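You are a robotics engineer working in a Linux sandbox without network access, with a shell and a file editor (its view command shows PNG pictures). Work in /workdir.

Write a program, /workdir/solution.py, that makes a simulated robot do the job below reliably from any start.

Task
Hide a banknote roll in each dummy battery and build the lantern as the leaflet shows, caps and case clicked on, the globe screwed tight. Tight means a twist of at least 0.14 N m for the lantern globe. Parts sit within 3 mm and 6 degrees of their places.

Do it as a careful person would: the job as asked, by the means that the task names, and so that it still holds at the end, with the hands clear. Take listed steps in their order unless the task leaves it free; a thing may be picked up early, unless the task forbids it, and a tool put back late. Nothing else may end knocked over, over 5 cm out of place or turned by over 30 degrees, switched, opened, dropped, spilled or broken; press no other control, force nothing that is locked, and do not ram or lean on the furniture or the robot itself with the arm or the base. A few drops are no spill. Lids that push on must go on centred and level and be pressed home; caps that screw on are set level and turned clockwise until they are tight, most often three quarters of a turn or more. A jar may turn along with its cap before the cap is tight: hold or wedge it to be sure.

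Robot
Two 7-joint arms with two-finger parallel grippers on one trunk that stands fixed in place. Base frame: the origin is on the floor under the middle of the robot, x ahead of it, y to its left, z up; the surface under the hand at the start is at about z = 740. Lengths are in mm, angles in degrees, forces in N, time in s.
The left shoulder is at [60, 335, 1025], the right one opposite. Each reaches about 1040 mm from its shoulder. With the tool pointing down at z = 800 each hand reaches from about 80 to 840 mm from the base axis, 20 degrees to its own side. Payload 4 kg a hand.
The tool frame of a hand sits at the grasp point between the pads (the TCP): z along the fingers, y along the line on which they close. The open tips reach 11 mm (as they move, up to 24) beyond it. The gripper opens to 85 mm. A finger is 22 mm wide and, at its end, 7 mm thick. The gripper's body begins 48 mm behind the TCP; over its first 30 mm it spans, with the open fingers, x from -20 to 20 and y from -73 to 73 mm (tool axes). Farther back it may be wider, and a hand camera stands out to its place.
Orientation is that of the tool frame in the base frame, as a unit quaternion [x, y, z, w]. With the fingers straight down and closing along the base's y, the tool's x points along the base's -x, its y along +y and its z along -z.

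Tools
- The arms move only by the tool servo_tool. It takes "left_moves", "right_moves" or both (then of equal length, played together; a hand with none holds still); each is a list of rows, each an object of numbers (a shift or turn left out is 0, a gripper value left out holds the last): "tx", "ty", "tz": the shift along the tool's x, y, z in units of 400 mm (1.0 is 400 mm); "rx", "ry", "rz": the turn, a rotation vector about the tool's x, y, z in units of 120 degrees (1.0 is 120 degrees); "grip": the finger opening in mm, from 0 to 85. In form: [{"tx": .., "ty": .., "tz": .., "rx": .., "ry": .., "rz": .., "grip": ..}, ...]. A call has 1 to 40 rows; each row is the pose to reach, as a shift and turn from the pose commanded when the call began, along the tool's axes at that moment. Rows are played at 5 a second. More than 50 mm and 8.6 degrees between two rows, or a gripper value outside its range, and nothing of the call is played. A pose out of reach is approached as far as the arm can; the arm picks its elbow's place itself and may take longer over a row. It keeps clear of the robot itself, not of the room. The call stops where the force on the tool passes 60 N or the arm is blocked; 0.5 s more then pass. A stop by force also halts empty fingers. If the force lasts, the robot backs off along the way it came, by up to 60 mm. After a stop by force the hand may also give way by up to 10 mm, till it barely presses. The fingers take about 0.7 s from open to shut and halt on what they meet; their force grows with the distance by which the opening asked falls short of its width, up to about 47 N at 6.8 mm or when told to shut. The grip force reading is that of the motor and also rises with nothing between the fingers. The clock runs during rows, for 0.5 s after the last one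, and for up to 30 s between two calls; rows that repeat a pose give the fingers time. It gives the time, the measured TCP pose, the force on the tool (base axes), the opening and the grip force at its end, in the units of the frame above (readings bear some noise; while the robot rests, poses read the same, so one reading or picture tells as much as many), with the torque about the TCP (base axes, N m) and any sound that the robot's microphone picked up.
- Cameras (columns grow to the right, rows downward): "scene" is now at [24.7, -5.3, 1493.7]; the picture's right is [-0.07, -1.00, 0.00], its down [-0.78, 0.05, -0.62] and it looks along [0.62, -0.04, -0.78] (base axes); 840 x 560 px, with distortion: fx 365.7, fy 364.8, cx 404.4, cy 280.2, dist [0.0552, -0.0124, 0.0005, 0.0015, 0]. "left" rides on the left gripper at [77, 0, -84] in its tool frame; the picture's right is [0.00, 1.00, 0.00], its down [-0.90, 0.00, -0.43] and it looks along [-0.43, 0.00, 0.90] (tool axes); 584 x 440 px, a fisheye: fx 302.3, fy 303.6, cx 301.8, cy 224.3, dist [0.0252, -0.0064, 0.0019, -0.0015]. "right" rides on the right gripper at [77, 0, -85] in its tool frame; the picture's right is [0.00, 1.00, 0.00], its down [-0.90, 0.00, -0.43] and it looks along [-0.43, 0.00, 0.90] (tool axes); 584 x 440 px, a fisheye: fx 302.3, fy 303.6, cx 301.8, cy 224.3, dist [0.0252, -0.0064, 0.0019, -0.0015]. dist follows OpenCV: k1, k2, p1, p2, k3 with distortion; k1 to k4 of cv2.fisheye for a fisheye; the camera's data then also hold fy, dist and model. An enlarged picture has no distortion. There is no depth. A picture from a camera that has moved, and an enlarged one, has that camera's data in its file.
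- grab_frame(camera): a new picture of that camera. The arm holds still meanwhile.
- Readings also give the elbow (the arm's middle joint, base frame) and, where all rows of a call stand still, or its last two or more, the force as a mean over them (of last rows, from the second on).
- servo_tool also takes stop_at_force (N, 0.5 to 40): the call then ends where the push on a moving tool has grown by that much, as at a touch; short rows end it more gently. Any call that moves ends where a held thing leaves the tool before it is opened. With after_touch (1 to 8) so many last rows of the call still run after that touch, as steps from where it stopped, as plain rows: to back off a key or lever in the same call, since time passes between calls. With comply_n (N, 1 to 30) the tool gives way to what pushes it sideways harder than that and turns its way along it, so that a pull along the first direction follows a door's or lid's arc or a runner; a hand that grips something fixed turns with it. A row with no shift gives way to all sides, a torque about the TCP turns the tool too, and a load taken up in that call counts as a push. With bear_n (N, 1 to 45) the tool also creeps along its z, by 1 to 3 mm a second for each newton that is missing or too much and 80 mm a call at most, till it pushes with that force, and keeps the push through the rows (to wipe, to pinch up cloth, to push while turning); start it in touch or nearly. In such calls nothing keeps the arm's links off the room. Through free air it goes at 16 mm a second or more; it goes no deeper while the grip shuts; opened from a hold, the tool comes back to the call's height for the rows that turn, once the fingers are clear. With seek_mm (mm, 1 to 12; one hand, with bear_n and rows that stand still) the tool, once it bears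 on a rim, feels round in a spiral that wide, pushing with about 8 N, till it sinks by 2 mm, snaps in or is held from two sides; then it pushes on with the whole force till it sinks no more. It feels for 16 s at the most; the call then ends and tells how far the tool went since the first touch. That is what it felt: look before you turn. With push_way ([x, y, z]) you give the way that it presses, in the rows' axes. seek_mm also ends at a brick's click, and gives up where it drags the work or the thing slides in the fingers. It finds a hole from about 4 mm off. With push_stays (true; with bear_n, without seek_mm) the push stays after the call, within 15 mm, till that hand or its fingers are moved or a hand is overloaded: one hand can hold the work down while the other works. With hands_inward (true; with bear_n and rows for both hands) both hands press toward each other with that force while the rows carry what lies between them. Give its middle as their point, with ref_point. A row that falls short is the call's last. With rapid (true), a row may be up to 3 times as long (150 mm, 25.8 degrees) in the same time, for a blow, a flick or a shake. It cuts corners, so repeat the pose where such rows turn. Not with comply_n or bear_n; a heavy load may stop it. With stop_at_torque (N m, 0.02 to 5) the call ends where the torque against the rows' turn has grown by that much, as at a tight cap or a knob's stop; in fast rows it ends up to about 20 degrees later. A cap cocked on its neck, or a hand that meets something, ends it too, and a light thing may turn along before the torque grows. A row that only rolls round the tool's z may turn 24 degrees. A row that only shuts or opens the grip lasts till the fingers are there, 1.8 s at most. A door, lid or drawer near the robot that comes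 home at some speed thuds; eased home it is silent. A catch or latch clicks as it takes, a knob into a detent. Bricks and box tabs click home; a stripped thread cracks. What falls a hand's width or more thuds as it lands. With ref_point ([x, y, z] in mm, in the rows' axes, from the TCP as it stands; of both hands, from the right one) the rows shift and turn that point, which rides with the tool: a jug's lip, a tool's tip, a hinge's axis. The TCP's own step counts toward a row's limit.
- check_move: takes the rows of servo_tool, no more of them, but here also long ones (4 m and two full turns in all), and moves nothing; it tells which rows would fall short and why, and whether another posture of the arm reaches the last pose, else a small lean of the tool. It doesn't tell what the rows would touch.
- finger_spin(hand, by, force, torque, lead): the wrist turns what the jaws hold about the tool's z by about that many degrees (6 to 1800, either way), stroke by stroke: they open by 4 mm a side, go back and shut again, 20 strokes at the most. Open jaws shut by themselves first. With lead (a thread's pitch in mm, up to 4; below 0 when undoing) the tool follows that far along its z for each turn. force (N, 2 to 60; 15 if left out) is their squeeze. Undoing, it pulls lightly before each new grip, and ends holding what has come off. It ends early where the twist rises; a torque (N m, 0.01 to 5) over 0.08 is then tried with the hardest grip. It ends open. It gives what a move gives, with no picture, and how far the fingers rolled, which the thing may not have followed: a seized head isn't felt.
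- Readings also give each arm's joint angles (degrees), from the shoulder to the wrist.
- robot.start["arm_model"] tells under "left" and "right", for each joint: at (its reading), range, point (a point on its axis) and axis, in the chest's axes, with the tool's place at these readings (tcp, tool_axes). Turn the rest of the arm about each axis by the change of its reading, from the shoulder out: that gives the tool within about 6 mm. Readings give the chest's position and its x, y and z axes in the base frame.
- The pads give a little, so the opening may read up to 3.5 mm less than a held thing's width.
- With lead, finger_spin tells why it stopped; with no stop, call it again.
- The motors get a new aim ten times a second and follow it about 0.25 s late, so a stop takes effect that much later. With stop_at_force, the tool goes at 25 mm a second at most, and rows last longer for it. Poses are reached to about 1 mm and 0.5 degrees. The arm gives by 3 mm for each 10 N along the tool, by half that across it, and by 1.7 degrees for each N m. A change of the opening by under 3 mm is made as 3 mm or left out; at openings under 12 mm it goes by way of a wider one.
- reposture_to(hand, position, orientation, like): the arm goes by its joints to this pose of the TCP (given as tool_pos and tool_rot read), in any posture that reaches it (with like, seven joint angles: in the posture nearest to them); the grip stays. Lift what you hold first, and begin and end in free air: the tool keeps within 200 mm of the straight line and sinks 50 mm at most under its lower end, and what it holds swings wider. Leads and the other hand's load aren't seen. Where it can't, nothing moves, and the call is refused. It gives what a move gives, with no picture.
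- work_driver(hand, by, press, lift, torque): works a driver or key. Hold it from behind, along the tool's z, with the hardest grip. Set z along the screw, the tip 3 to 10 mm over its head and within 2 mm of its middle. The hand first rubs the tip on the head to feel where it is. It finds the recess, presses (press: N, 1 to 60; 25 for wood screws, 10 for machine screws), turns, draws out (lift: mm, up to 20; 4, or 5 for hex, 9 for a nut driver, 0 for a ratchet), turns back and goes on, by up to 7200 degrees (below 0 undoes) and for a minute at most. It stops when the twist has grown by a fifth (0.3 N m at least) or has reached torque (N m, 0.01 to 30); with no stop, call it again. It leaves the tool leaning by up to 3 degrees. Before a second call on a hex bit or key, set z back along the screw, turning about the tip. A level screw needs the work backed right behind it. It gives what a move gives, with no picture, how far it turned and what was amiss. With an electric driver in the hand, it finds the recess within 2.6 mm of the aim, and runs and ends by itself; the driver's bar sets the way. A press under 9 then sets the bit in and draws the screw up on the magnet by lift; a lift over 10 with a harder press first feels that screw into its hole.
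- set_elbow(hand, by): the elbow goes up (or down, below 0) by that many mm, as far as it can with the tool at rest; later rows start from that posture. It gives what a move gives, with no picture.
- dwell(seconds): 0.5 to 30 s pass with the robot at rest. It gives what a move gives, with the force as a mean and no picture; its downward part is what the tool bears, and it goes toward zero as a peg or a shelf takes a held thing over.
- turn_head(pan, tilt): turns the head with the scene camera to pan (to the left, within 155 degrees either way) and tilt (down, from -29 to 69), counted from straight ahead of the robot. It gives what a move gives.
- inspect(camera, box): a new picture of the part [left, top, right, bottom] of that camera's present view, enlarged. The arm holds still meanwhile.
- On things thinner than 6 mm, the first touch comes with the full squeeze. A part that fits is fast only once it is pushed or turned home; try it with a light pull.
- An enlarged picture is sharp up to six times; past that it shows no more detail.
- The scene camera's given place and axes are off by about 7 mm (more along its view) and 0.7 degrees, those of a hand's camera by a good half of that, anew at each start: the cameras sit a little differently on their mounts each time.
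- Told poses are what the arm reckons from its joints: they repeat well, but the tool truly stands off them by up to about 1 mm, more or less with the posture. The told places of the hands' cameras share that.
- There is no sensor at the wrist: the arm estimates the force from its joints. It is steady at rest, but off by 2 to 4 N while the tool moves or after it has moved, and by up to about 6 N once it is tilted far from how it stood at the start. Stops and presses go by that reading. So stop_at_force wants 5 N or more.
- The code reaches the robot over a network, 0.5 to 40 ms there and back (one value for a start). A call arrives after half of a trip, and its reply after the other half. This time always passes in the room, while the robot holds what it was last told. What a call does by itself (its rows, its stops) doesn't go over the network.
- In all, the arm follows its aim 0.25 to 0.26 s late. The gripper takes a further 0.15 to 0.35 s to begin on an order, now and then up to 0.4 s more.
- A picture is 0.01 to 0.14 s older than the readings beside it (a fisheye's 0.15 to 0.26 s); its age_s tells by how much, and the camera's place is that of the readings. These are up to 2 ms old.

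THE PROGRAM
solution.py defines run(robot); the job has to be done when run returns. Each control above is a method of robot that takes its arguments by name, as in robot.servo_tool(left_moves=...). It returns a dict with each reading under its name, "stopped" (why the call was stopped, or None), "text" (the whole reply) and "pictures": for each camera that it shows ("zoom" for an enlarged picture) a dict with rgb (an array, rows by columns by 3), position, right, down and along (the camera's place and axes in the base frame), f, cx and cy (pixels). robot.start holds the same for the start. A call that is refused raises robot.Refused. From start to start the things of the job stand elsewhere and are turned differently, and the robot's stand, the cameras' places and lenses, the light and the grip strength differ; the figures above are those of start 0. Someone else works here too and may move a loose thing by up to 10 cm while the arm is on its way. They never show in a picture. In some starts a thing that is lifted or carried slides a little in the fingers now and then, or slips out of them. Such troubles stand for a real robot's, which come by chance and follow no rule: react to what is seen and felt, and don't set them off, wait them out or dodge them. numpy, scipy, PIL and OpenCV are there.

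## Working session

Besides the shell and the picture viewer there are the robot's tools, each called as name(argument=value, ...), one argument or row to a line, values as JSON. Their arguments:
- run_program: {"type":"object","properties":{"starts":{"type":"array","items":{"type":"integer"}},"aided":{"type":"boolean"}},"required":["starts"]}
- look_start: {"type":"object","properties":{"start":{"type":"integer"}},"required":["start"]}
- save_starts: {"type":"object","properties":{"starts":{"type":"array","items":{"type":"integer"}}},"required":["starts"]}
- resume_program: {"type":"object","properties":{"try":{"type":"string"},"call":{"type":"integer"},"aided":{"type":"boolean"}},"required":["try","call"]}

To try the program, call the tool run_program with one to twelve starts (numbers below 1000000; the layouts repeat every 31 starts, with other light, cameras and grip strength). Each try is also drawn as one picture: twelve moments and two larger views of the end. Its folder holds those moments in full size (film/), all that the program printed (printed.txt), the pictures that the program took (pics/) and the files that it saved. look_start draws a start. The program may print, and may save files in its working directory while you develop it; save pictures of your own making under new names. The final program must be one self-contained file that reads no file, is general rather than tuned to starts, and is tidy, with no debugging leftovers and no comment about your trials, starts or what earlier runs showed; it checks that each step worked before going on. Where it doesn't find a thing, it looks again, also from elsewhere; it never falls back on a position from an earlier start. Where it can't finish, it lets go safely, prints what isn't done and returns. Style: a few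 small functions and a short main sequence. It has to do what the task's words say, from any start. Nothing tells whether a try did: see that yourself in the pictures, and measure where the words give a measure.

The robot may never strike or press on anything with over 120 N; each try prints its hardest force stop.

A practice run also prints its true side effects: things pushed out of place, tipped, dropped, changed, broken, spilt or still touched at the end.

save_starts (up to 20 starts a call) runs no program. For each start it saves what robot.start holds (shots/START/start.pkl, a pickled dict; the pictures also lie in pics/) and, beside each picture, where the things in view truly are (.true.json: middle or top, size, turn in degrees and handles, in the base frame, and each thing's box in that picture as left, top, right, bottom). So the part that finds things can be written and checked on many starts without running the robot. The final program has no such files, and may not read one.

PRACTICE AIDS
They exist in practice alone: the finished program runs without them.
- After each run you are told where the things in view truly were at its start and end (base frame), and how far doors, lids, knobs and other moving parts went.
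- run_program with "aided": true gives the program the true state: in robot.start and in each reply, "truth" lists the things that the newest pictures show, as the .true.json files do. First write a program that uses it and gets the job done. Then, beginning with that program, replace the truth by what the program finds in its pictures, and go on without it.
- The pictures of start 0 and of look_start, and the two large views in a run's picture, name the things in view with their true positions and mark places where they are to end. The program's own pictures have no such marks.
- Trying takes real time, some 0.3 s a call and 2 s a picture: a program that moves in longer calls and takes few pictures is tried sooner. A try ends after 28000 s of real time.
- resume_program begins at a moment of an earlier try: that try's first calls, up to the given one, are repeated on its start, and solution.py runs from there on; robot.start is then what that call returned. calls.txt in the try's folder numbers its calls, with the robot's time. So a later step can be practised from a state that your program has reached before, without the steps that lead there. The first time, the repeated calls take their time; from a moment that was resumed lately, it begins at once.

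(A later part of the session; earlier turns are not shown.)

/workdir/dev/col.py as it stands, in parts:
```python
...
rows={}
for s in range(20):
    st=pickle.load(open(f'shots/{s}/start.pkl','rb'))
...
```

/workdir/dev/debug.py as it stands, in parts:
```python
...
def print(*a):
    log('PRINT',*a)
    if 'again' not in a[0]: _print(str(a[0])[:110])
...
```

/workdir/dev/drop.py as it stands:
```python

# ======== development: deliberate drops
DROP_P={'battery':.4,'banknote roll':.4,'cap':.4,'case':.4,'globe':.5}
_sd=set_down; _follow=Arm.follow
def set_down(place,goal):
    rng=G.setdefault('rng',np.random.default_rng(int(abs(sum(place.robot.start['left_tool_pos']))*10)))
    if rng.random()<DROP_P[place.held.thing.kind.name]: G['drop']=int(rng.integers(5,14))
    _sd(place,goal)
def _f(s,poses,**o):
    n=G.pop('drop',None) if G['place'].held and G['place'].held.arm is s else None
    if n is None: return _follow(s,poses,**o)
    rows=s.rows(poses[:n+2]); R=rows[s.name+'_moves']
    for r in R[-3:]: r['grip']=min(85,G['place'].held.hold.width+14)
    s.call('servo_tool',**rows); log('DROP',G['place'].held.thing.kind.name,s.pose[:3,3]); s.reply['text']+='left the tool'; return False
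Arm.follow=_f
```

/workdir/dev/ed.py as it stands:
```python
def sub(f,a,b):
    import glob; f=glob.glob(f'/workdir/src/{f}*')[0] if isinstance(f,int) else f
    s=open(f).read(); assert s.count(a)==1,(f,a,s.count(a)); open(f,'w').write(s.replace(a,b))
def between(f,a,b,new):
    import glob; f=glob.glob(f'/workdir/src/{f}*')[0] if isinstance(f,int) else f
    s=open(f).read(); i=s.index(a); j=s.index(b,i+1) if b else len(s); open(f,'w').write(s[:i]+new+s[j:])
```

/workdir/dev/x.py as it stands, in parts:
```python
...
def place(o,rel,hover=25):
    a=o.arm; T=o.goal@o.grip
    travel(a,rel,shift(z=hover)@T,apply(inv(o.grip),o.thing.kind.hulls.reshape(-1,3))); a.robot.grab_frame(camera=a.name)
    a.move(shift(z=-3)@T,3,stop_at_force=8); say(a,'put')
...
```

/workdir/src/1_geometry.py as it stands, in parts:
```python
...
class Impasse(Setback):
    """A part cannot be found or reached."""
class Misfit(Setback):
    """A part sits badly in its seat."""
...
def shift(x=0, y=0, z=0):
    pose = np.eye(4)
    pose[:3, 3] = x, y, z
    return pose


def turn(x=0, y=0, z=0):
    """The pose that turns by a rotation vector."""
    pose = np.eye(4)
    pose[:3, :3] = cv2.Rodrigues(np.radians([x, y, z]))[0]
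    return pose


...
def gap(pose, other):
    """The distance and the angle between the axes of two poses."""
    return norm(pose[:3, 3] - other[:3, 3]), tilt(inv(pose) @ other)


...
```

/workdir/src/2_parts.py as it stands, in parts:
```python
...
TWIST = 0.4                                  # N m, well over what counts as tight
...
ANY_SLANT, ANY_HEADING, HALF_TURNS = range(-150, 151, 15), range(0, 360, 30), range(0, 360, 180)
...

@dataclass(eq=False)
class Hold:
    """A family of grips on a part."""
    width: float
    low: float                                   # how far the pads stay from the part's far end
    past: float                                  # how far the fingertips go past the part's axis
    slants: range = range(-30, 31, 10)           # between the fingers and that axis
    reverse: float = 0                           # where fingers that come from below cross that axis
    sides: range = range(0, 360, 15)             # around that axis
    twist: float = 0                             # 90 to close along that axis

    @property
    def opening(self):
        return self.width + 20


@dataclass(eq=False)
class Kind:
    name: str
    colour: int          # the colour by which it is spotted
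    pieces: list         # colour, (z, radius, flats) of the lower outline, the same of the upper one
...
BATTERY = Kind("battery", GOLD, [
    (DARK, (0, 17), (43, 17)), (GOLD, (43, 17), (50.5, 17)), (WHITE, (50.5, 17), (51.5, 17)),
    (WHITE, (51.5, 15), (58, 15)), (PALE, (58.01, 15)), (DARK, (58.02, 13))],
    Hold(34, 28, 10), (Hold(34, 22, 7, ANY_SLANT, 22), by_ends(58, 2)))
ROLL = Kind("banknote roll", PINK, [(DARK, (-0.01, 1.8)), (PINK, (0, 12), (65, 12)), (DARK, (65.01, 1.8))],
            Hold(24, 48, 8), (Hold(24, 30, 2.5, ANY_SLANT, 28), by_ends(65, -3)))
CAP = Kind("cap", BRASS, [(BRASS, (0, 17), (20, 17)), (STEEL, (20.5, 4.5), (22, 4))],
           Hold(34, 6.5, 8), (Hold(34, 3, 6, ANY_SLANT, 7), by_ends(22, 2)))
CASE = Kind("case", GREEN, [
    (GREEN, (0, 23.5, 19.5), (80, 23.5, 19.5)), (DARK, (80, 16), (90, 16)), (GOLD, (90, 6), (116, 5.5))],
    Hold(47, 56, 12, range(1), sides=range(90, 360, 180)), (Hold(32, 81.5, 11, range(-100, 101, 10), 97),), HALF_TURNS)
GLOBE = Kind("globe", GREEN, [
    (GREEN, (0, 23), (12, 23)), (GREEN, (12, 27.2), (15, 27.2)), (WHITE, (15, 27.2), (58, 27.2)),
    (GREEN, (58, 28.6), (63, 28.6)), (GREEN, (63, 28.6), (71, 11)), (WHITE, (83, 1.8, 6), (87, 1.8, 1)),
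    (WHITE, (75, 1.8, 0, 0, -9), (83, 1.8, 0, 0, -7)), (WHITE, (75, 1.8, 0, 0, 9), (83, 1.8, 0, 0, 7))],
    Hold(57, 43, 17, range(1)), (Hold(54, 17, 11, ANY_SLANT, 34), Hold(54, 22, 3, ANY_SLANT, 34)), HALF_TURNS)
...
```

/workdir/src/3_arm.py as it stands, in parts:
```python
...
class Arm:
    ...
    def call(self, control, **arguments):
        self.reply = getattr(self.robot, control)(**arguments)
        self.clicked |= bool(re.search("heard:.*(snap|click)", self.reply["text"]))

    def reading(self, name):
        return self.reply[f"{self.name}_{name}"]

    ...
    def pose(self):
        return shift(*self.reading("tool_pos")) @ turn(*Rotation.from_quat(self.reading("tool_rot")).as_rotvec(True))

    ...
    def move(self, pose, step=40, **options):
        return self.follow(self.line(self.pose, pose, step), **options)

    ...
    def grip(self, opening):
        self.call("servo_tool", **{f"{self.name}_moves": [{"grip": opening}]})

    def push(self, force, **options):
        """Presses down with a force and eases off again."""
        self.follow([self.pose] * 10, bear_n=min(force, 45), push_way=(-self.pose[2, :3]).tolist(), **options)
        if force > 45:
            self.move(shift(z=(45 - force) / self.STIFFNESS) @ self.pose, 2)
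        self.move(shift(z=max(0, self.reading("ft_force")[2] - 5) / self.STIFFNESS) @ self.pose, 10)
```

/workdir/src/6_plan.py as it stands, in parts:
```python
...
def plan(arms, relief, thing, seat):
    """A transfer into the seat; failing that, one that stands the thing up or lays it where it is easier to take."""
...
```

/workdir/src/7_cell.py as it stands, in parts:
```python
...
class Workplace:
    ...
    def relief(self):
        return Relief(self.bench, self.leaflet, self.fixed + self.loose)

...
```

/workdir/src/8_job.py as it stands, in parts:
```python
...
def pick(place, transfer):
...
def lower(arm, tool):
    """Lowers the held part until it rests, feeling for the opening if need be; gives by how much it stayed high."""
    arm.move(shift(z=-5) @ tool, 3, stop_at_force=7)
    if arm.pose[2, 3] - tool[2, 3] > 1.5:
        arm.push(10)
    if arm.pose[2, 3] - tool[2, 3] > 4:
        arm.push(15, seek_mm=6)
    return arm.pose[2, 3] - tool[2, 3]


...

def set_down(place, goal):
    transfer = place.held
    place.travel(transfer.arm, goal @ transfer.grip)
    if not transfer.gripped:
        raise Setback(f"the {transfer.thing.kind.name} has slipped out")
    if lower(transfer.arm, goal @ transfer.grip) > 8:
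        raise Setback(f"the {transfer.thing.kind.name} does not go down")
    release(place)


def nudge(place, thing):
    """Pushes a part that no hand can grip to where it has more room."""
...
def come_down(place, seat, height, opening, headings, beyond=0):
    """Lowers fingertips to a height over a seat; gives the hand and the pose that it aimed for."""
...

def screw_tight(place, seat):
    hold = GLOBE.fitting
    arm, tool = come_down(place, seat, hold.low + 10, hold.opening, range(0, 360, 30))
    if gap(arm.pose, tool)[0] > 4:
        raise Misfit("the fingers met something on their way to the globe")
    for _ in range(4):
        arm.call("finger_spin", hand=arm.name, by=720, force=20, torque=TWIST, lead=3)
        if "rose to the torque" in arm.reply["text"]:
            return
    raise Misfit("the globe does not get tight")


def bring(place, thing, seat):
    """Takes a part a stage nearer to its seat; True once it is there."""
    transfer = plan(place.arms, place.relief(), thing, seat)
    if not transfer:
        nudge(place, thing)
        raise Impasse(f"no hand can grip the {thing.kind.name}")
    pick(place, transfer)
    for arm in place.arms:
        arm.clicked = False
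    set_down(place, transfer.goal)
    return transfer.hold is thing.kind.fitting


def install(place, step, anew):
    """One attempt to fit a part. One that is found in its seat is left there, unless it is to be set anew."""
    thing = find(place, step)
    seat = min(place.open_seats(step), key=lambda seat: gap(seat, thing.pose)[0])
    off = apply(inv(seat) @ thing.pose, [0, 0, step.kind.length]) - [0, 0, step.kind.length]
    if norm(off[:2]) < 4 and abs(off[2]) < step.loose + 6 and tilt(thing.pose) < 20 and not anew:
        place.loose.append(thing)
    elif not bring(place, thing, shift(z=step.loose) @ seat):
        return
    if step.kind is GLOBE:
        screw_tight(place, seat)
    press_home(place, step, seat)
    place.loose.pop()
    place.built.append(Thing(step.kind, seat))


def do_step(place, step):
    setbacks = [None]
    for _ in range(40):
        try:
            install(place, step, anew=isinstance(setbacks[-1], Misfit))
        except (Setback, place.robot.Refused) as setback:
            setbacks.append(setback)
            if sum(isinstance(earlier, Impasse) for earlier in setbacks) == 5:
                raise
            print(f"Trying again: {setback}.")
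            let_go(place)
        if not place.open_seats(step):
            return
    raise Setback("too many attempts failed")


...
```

View /workdir/runs/030_start19/film.png

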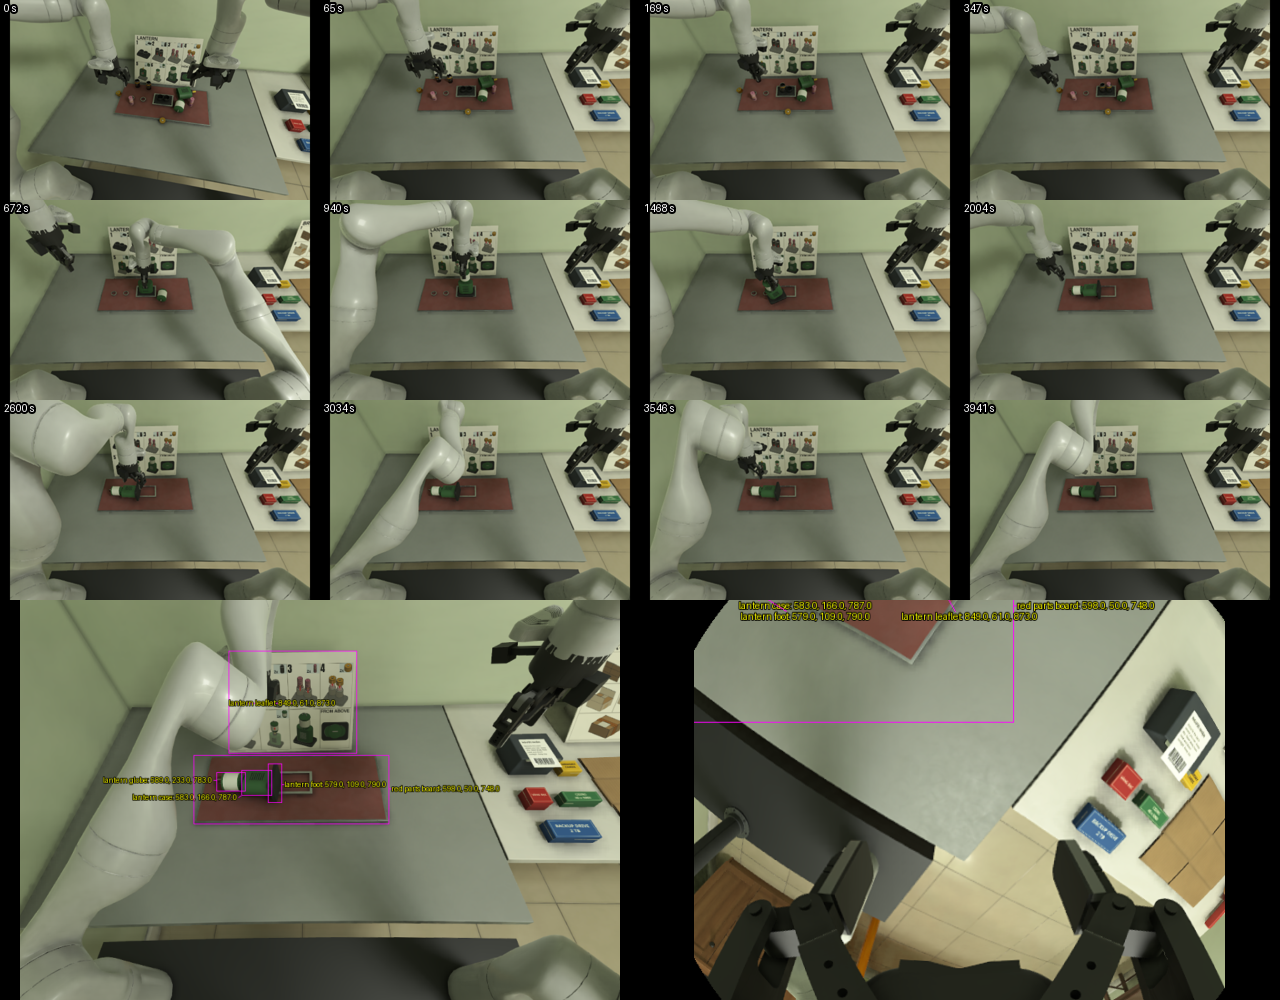

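```bash
cd /workdir && sed -n 590,616p runs/030_start19/calls.txt | cut -c1-150; grep -h -B3 finger_spin runs/030_start{6,14,16}/log.txt | cut -c1-170
```

```text
590 905.0 s servo_tool
591 905.7 s servo_tool
592 905.8 s inspect
593 909.0 s servo_tool
594 909.7 s servo_tool
595 911.0 s servo_tool
596 911.1 s check_move
597 914.4 s servo_tool
598 916.9 s servo_tool
599 917.6 s servo_tool
600 919.7 s servo_tool
601 922.2 s servo_tool
602 922.9 s servo_tool
603 939.6 s servo_tool
604 940.4 s servo_tool
605 941.9 s servo_tool
606 942.0 s check_move
607 945.2 s servo_tool
608 947.1 s servo_tool
609 947.8 s servo_tool
610 949.1 s servo_tool
611 954.5 s servo_tool
612 1017.3 s finger_spin
613 1019.4 s finger_spin
614 1021.4 s finger_spin
615 1023.4 s finger_spin
616 1024.5 s servo_tool
 772  plan right fit slant 0 yaw 236>210 [657.2 -49.7 848. ] tilt 0
 794   lower [-0.1  0.6  0.5] [-1.9, -1.6, -1.6] 55.90
 805   came down [ 0.6 -0.3 -0. ] aim 906.65
 805    #528 finger_spin  fingers rolled: 720.0 strokes: 6
 866    #529 finger_spin  fingers rolled: 183.0 strokes: 4 stopped: the twist at the wrist rose to the torque asked for
--
 736  plan left fit slant 0 yaw 115>90 [657.8  49.4 848. ] tilt 0
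 769   lower [ 0.4 -0.3 -0.4] [-1.1, -0.7, 4.1] 56.40
 782   came down [ 0.3  0.5 -0. ] aim 906.65
 782    #524 finger_spin  fingers rolled: 720.0 strokes: 6
 842    #525 finger_spin  fingers rolled: 189.0 strokes: 4 stopped: the twist at the wrist rose to the torque asked for
--
 787    pushed 10 z 911.80 f 4.80
 787   lower [0.6 0.3 1.4] [1.2, 0.4, 4.8] 56.80
 811   came down [ 0.7  0.1 -0.2] aim 906.65
 811    #549 finger_spin  fingers rolled: 720.0 strokes: 5
 862    #550 finger_spin  fingers rolled: 181.0 strokes: 4 stopped: the twist at the wrist rose to the torque asked for
```

```bash
cd /workdir && cat > solution.py <<'E'
import numpy as np, cv2
def run(robot):
    ims=[]
    def show(tag,r):
        z=robot.inspect(camera='scene',box=[340,170,440,290])
        ims.append(cv2.resize(z['pictures']['zoom']['rgb'],(200,240)))
        print(tag,r['left_ft_force'],r['left_ft_torque'],r['left_tool_pos'],[(q['name'][-5:],np.round(q['centre'],1).tolist(),q['tilt'],q['yaw']) for q in z['truth'] if q['name'][-4:] in('lobe','case')],[l for l in r['text'].split('\n') if l.startswith(('stopped','heard','fingers'))])
    show('0',robot.start)
    for i in range(7):
        r=robot.finger_spin(hand='left',by=115,force=20,torque=.4,lead=3); show(i,r)
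        if 'nothing' in r['text']: break
    cv2.imwrite('s.png',np.hstack(ims)[...,::-1])
E
```

```text
(no output)
```

resume_program(
  try="030_start19",
  call=611,
  aided=true,
)

```text
start 19: the program ran to its end; ended at 1003 s after 7 calls; force stops 0; side effects: lantern globe is still touched; picture: runs/031_start19/film.png
truly, at the start (base frame, mm): dummy battery middle [695.0, 157.0, 777.0], turned -10.0 degrees; pink banknote roll middle [595.0, -120.0, 780.0], turned -7.0 degrees; dummy battery middle [703.0, 235.0, 777.0], turned -40.0 degrees; pink banknote roll middle [552.0, 239.0, 780.0], turned -149.0 degrees; battery cap middle [617.0, 342.0, 755.0], turned -69.0 degrees; battery cap middle [457.0, 36.0, 756.0], turned 96.0 degrees; lantern case middle [674.0, -94.0, 771.0], turned 18.0 degrees; lantern globe middle [550.0, -51.0, 776.0], turned -10.0 degrees; lantern foot middle [608.0, 50.0, 765.0], turned -90.0 degrees; red parts board middle [598.0, 50.0, 748.0], turned -90.0 degrees
truly, at the end (base frame, mm): dummy battery middle [603.0, 71.0, 800.0], turned -38.0 degrees; pink banknote roll middle [592.0, 32.0, 805.0], turned -8.0 degrees; dummy battery middle [589.0, 34.0, 800.0], turned -68.0 degrees; pink banknote roll middle [606.0, 69.0, 805.0], turned -163.0 degrees; battery cap middle [615.0, 66.0, 831.0], turned -102.0 degrees; battery cap middle [602.0, 29.0, 831.0], turned 127.0 degrees; lantern case middle [609.0, 47.0, 828.0], turned -110.0 degrees; lantern globe middle [638.0, 36.0, 892.0], turned -5.0 degrees; lantern foot middle [586.0, 56.0, 778.0], turned -110.0 degrees; red parts board middle [598.0, 50.0, 748.0], turned -90.0 degrees; lantern leaflet middle [849.0, 61.0, 873.0], turned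 -89.0 degrees
0 [0.2, -0.2, 0.4] [-0.05, 0.01, 0.08] [608.0, 50.0, 905.9] [(' case', [607.0, 49.0, 822.0], 7, -91.0), ('globe', [616.0, 49.0, 895.0], 7, -100.0)] []
0 [0.5, -0.3, 0.4] [-0.02, 0.11, 0.12] [608.4, 50.1, 910.8] [(' case', [604.0, 50.0, 822.0], 7, -89.0), ('globe', [614.0, 50.0, 894.0], 7, 145.0)] ['fingers rolled: 115.0']
1 [0.3, -0.6, 0.1] [0.03, 0.01, -0.21] [603.8, 44.1, 918.2] [(' case', [609.0, 48.0, 824.0], 8, -97.0), ('globe', [619.0, 45.0, 894.0], 8, 40.0)] ['fingers rolled: 115.0']
2 [0.6, 0.7, 1.9] [-0.21, 0.19, -0.32] [612.0, 40.0, 944.6] [(' case', [609.0, 47.0, 828.0], 26, -110.0), ('globe', [638.0, 36.0, 892.0], 26, -5.0)] ['heard: pop', 'fingers rolled: 60.0', 'stopped: the grip shut on nothing']
```

View /workdir/runs/031_start19/s.png

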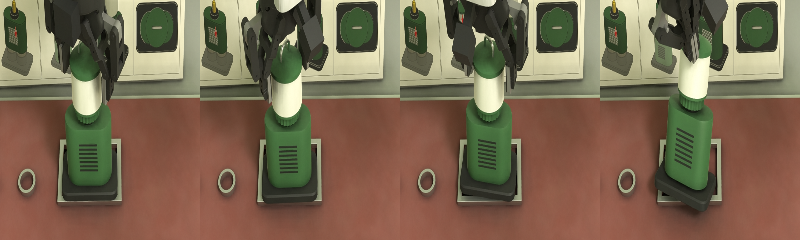

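```bash
cd /workdir && for f in runs/0[123]*/log.txt; do awk -v f=$f '/ measure /{k=$3} / plan /{p=$4" "$6} /pushed 10/{z=$5} /first touch/{t=$0; sub(/.*touch: /,"",t); s=1} / lower /{l=$0; sub(/.*lower /,"",l); sub(/\].*/,"]",l); n=split(l,a,/[][ ]+/); if(s||a[n-1]>2.5||a[n-1]<-2.5) print substr(f,6,12),k,p,l,s?"seek "t:""; s=0}' $f; done | cut -c1-120 | tail -50
```

```text
019_start1/l banknote fit 10 True [-0.2 -4.3 -3.1] seek [2.1, -4.5, -47.2] stopped in row 10 (right hand): it sank and b
019_start2/l banknote fit 10 True [-0.  -0.1 -2.9] 
019_start2/l case fit 0 False [ 1.1 -1.1  5.3] seek [2.1, -1.8, 0.1]
019_start2/l case fit 0 False [ 0.1 -1.4  5.6] seek [0.2, -3.0, -20.4] stopped in row 10 (right hand): it sank and bears
019_start2/l case fit 0 False [-0.2  0.1  4.8] seek [0.0, 0.2, -0.1]
019_start3/l banknote fit 0 True [ 0.9 -0.3 -2.7] 
019_start3/l banknote fit 10 True [ 0.1  0.1 -2.7] 
019_start3/l globe turn 45 False [ 2.5  4.8 13.8] seek [2.6, 5.2, -0.3]
019_start3/l globe turn 45 False [-5.4  2.5 13.4] seek [-5.2, 2.2, -0.3]
019_start3/l globe turn 45 False [ 1.4  5.4 12.8] seek [2.1, 5.2, -0.6]
019_start4/l banknote fit 10 True [ 0.9 -0.  -3.2] 
019_start4/l banknote fit 0 True [-0.4 -1.1 -2.7] 
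019_start6/l cap fit 20 True [ 0.5 -0.2  2.6] 
019_start7/l banknote fit 10 True [ 0.3 -0.5 -3.6] 
019_start7/l banknote fit 10 True [ 0.4 -1.2 -3.6] 
025_start0/l banknote fit 10 [-0.4 -0.1 -3.9] 
025_start0/l banknote fit 10 [ 0.7 -0.2 -3.9] 
025_start1/l banknote fit 10 [ 0.6 -3.3 -1.9] seek [0.2, -4.0, -45.3] stopped in row 10 (right hand): it sank and bears 
025_start1/l cap fit 10 [0.5 0.1 3.2] 
025_start1/l cap fit 10 [ 0.5 -0.   3.5] 
025_start1/l case turn 90 [-1.2  6.5  3.6] seek [-2.3, 5.6, -0.7]
025_start2/l banknote fit 10 [ 0.3 -0.  -3.8] 
025_start2/l banknote fit 0 [ 0.5  0.4 -3.3] 
025_start6/l banknote fit 10 [ 0.1  0.1 -3.1] 
025_start7/l banknote fit 10 [-0.5 -0.1 -3.2] 
025_start7/l banknote fit 20 [-0.1 -0.5 -2.8] 
025_start8/l banknote fit 10 [-0.9 -0.4 -3.2] 
027_start10/ banknote fit 10 [-1.1  0.3 -3.1] 
027_start15/ banknote fit 10 [ 0.7 -0.4 -2.8] 
027_start15/ banknote fit 10 [ 0.  -0.4 -3.1] 
027_start15/ case fit 0 [ 1.  -1.1  6.4] seek [0.3, -1.6, 0.2]
028_start13/ banknote fit 10 [ 0.7 -0.6 -2.9] 
028_start13/ banknote fit 10 [ 0.2 -0.1 -3.2] 
028_start13/ case fit 0 [ 0.3 -0.1  3.3] 
028_start9/l battery fit 0 [ 0.1 -0.2 -4.9] 
030_start14/ banknote fit 10 [ 0.6  0.  -3. ] 
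030_start17/ banknote fit 10 [-0.1 -0.2 -3.7] 
030_start17/ banknote fit 10 [-0.  -0.4 -2.8] 
030_start18/ banknote fit 0 [ 0.9  0.3 -2.9] 
030_start19/ cap fit 10 [ 0.5 -0.4  3.3] 
030_start19/ globe fit 0 [-5.1 -2.5 12. ] seek [-5.4, -2.9, 1.6]
030_start19/ globe fit 0 [-0.1  6.7 10.6] seek [-0.8, 6.2, -0.5]
030_start19/ globe fit 0 [5.8 2.4 2.9] seek [5.2, 2.8, -2.9]
030_start3/l banknote fit 0 [ 0.5  0.3 -3. ] 
030_start3/l banknote fit 10 [ 1.  -0.  -2.8] 
030_start4/l banknote fit 10 [-0.4 -0.5 -3.2] 
030_start4/l case turn 60 [ 0.7 -1.4  3.2] 
030_start4/l case fit 0 [0.5 0.1 2.8] 
030_start6/l banknote fit 10 [ 0.6 -0.4 -3.1] 
030_start6/l banknote fit 10 [ 0.4 -0.4 -3. ] 
```

```bash
cd /workdir && sed -n 506,526p runs/030_start14/calls.txt | tr '\n' ';'; cat > dev/g.py <<'E'

def run(robot):
    arm=Arm(robot,'left'); arm.wall=700
    def show(tag):
        z=robot.inspect(camera='scene',box=[340,150,440,290])
        print(tag,arm.pose[:3,3],[(q['name'][-5:],np.round(q['centre'],1).tolist(),q['tilt']) for q in z['truth'] if q['name'][-4:] in('lobe','case')],[l[:60] for l in arm.reply['text'].split('\n') if l.startswith(('stopped','heard','fingers'))])
    p=arm.pose; show('start')
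    arm.move(shift(z=5)@p@shift(OFF)@turn(y=TILT))
    arm.move(shift(z=900-arm.pose[2,3])@arm.pose,3,stop_at_force=7); show('touch')
    arm.push(10); show('push')
    arm.grip(67); arm.call('dwell',seconds=1); show('open')
    arm.grip(77); arm.move(shift(z=906.6-p[2,3])@p,5)
    for i in range(2):
        arm.call("finger_spin", hand=arm.name, by=720, force=20, torque=TWIST, lead=3); show('spin')
        if 'stopped' in arm.reply['text']: break
E
(cat src/*.py dev/g.py; echo "OFF,TILT=1,6") > solution.py
```

```text
506 754.9 s servo_tool;507 755.6 s servo_tool;508 755.6 s inspect;509 758.9 s servo_tool;510 759.6 s servo_tool;511 761.5 s servo_tool;512 761.6 s check_move;513 765.5 s servo_tool;514 766.2 s servo_tool;515 767.0 s servo_tool;516 769.1 s servo_tool;517 770.2 s servo_tool;518 770.4 s check_move;519 773.5 s servo_tool;520 775.2 s servo_tool;521 775.9 s servo_tool;522 777.1 s servo_tool;523 782.2 s servo_tool;524 842.2 s finger_spin;525 869.1 s finger_spin;526 869.2 s check_move;
```

resume_program(
  try="030_start14",
  call=515,
  aided=true,
)

```text
start 14: the program ran to its end; ended at 782 s after 15 calls; force stops 0; side effects: none; picture: runs/032_start14/film.png
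truly, at the start (base frame, mm): dummy battery middle [680.0, 183.0, 777.0], turned -77.0 degrees; pink banknote roll middle [735.0, 80.0, 780.0], turned -25.0 degrees; dummy battery middle [718.0, 250.0, 777.0], turned -90.0 degrees; pink banknote roll middle [643.0, 250.0, 780.0], turned -90.0 degrees; battery cap middle [568.0, -50.0, 759.0], turned -122.0 degrees; battery cap middle [541.0, 273.0, 759.0], turned 77.0 degrees; lantern case middle [684.0, -77.0, 771.0], turned -61.0 degrees; lantern globe middle [604.0, -211.0, 776.0], turned -2.0 degrees; lantern foot middle [658.0, 50.0, 765.0], turned -90.0 degrees; red parts board middle [648.0, 50.0, 748.0], turned -90.0 degrees
truly, at the end (base frame, mm): lantern case middle [658.0, 49.0, 818.0], turned -90.0 degrees; lantern globe middle [892.0, 526.0, 768.0], turned 89.0 degrees; lantern foot middle [658.0, 49.0, 765.0], turned -90.0 degrees; red parts board middle [648.0, 50.0, 748.0], turned -90.0 degrees; lantern leaflet middle [909.0, 18.0, 873.0], turned -92.0 degrees
start [657.4  48.9 926. ] [(' case', [659.0, 49.0, 818.0], 0), ('globe', [657.0, 50.0, 908.0], 0)] []
touch [657.3  47.7 913.8] [(' case', [659.0, 49.0, 818.0], 0), ('globe', [657.0, 46.0, 895.0], 5)] ['stopped in row 10 (left hand): the force on the tool changed']
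push [657.5  47.5 913.6] [(' case', [659.0, 49.0, 818.0], 0), ('globe', [658.0, 46.0, 895.0], 5)] []
open [657.5  47.6 913.6] [(' case', [658.0, 49.0, 818.0], 0), ('globe', [899.0, 629.0, 768.0], 88)] []
spin [657.4  49.2 902.9] [(' case', [658.0, 49.0, 818.0], 0), ('globe', [892.0, 526.0, 768.0], 88)] ['fingers rolled: 0.0', 'stopped: the jaws are shut, and hold nothing']
```

```bash
cd /workdir && for k in globe cap case battery; do echo -n "$k: "; for f in runs/0{25,27,28,29,30}*/log.txt; do awk -v K=$k '/ measure /{k=$3} / plan /{p=$4} /pushed 10/{s="p"} / lower /{l=$0; sub(/.*lower /,"",l); sub(/\].*/,"]",l); n=split(l,a,/[][ ]+/); if(k==K&&p=="fit") print a[n-1] s; s=""}' $f; done | sort -n | tr '\n' ' '; echo; done
```

```text
globe: -0.9 -0.4 -0.1 0. 0. 0.2 0.3 0.4 0.4 0.4 0.5 0.5 0.7 1. 1. 1.4p 2.1p 2.9p 10.6p 12.p 
cap: -1.9 -1.8 -0.7 -0.7p -0.4 -0.3 -0.2 -0.1p -0.1p -0. 0. 0. 0.1 0.1 0.2 0.2 0.3 0.3 0.4 0.4 0.4 0.5 0.6 0.6p 0.7 0.7 0.7 0.7 0.9 1. 1.p 1.1 1.3 1.4p 1.8p 3.2p 3.3p 3.5p 
case: -0.1 0.3 0.5 0.6 0.6 0.6 0.7 0.7 0.8 0.8 0.9 0.9 1. 1.p 1.4p 2.8p 3.3p 6.4p 
battery: -4.9 -1.5 -0.5 -0.4 -0.3 -0.2 -0.2 -0.2 -0. -0. 0. 0.1 0.1 0.2 0.2 0.3 0.3 0.3 0.3 0.3 0.4 0.4 0.5 0.5 0.6 0.6 0.6 0.7 0.7 0.7 0.7 0.7 0.7 0.7 0.8 0.8 0.9 1. 1.1 1.1 1.1 1.2 1.3 1.6p 1.8p 
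```

```bash
cd /workdir && python3 - <<'E'
exec(open('dev/ed.py').read())
sub(8,"if arm.pose[2, 3] - tool[2, 3] > 4:\n        arm.push(15","if arm.pose[2, 3] - tool[2, 3] > 18:\n        arm.push(15")
sub(8,"def set_down(place, goal):\n",'def set_down(place, goal, slack=16):\n    """Puts the held part at the goal. It is let go only if it stays no higher than the slack allows."""\n')
sub(8,"goal @ transfer.grip) > 8:","goal @ transfer.grip) > slack:")
between(8,'def screw_tight(','def install(','''def screw_tight(place, seat):
    hold = GLOBE.fitting
    arm, tool = come_down(place, seat, hold.low + 10, hold.opening, ANY_HEADING)
    if gap(arm.pose, tool)[0] > 4:
        raise Misfit("the fingers met something on their way to the globe")
    for _ in range(4):
        arm.call("finger_spin", hand=arm.name, by=720, force=20, torque=TWIST, lead=3)
        if "rose to the torque" in arm.reply["text"]:
            return
        if arm.reading("grip_width") < hold.width - 5:
            break
    raise Misfit("the globe does not get tight")


def bring(place, thing, step, seat):
    """Takes a part a stage nearer to its seat; True once it is there."""
    transfer = plan(place.arms, place.relief(), thing, shift(z=step.loose) @ seat)
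    if not transfer:
        nudge(place, thing)
        raise Impasse(f"no hand can grip the {thing.kind.name}")
    pick(place, transfer)
    if transfer.hold is not thing.kind.fitting:
        set_down(place, transfer.goal)
        return False
    for arm in place.arms:
        arm.clicked = False
    set_down(place, transfer.goal, step.slack)
    return True


''')
sub(8,"bring(place, thing, shift(z=step.loose) @ seat)","bring(place, thing, step, seat)")
sub(8,"range(40)","range(20)")
between(2,'@dataclass\nclass Step','','''@dataclass
class Step:
    """A picture of the leaflet."""
    kind: Kind
    places: tuple            # along the foot
    home: float              # the height of the part when it is home
    loose: float             # how much higher it is let go
    slack: float             # how much higher still it may stop and yet have entered its seat
    shoulder: float          # the height on the part at which fingertips press it
    spread: float            # and their opening
    clicks: bool = False


PAIR, SINGLE = (-19.6, 19.6), (0,)
STEPS = [Step(BATTERY, PAIR, home=4, loose=0, slack=12, shoulder=58, spread=16),
         Step(ROLL, PAIR, home=7, loose=9, slack=12, shoulder=65, spread=0),
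         Step(CAP, PAIR, home=56, loose=1, slack=4, shoulder=22, spread=0, clicks=True),
         Step(CASE, SINGLE, home=4, loose=1, slack=12, shoulder=80, spread=46, clicks=True),
         Step(GLOBE, SINGLE, home=84, loose=8, slack=2, shoulder=67, spread=40)]
''')
sub('dev/drop.py','def set_down(place,goal):','def set_down(place,goal,*a):'); sub('dev/drop.py','_sd(place,goal)','_sd(place,goal,*a)')
E
grep -n -A8 "measure cap" runs/030_start14/log.txt | head -12 | cut -c1-150; grep -B7 -A8 'slipped' runs/030_start{11,4}/log.txt | grep -v spot | cut -d/ -f3- | cut -c9-200 | head -50
```

```text
30: 407  measure cap [568.1 -50.9 759. ] tilt 0 ERR [ 0.1 -0.9  0. ]/0 y-122 h21 agree 0.97
31- 407  plan left fit slant 10 yaw 141>120 [657.8  29.8 813. ] tilt 0
32- 440   lower [0.4 0.1 0.6] [-0.5, 1.4, 2.9] 33.60
33- 450   came down [ 0.9 -0.3  0.6] aim 858.11
34- 450    #316 servo_tool 20 heard: snap
35- 454    pushed 20 z 857.50 f 7.90
36- 462 spot #324 3 of 3 []
37: 482  measure cap [540.8 272.9 759. ] tilt 0 ERR [-0.2 -0.1  0. ]/0 y77 h14 agree 0.96
38- 482  plan left fit slant 0 yaw 134>120 [657.9  69.  813. ] tilt 0
39- 505   lower [ 0.3  0.2 -0. ] [-2.7, 1.0, 2.9] 33.60
40- 515   came down [ 0.8 -0.6  0.5] aim 858.11
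41- 518    pushed 20 z 858.50 f 6.90
 264  plan left fit slant 0 yaw 153>150 [608.3  19.9 772. ] tilt 0
 289   lower [ 0.   0.  -1.4] [3.0, -1.4, 1.0] 23.70
 298   came down [ 0.5 -0.7 -0. ] aim 852.11
 332  measure banknote roll [556.4 217.6 780.5] tilt 0 ERR [0.4 0.6 0.5]/0 y-1 h2 agree 0.79
 332  plan left fit slant 0 yaw 107>105 [608.1 -19.3 772. ] tilt 0
 349    #257 servo_tool  stopped in row 5 (left hand): the held thing left the tool; the commanded pose is now the measured one
 350 PRINT Trying again: a part has slipped out of the fingers.
 386  measure banknote roll [541.8  85.3 760. ] tilt 90 ERR [-0.2 -0.7  0. ]/90 y-52 h38 agree 0.91
 386  plan left turn slant 45 yaw 38>30 [528.6  80.6 748. ] tilt 0
 398    #291 set_elbow [344.8, 387.9, 1329.1]
 411    #301 servo_tool  stopped in row 5 (left hand): the held thing left the tool; the commanded pose is now the measured one
 412 PRINT Trying again: a part has slipped out of the fingers.
 449  measure banknote roll [544.8 100.7 760. ] tilt 90 ERR [ 0.8 -0.3  0. ]/90 y127 h36 agree 0.91
 449  plan left turn slant 45 yaw 36>30 [528.6  80.6 748. ] tilt 0
 460    #334 set_elbow [354.9, 347.8, 1324.9] left hand out of reach, approached as far as the arm can: row 1
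 480   lower [ 0.5 -0.3  1.4] [1.8, -1.2, -2.3] 23.70
 510  measure banknote roll [528.6  81.2 780.5] tilt 0 ERR [-0.4  0.2  0.5]/180 y-162 h1 agree 0.85
 510  plan left fit slant 0 yaw 106>105 [608.1 -19.3 772. ] tilt 0

 762  measure globe [ 327.6 -147.6  768.6] tilt 90 ERR [-0.4  0.4  0.6]/88 y20 h111 agree 0.91
 762  plan right turn slant 45 yaw 291>300 [ 427.3 -118.7  740. ] tilt 0
 786   lower [-0.3 -0.8  1.5] [-0.8, -3.7, 2.2] 53.20
 810  measure globe [ 425.4 -117.1  783.5] tilt 0 ERR [ 0.4 -0.1  0.5]/0 y11 h-76 agree 0.95
 810  plan right fit slant 0 yaw 194>270 [607.9   0.4 848. ] tilt 0
 823    #587 servo_tool  stopped in row 8 (right hand): the held thing left the tool; the commanded pose is now the measured one
 825 PRINT Trying again: a part has slipped out of the fingers.
 850  measure globe [ 341.1 -188.3  768.6] tilt 90 ERR [ 1.1 -0.3  0.6]/88 y-142 h141 agree 0.91
 850  plan right turn slant 45 yaw 321>315 [ 427.3 -118.7  740. ] tilt 0
 876   lower [ 0.3 -0.2 -0.1] [-0.8, -2.7, 0.7] 53.70
 901  measure globe [ 426.1 -117.   783.5] tilt 0 ERR [0.1 1.  0.5]/0 y129 h-141 agree 0.96
 901  plan right fit slant 0 yaw 249>210 [607.9   0.4 848. ] tilt 0
 925    pushed 10 z 912.50 f 4.50
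```

```bash
cd /workdir && cat src/*.py dev/debug.py > solution.py && python3 -m pyflakes solution.py 2>&1 | head -5
```

```text
python3.13: No module named pyflakes
```

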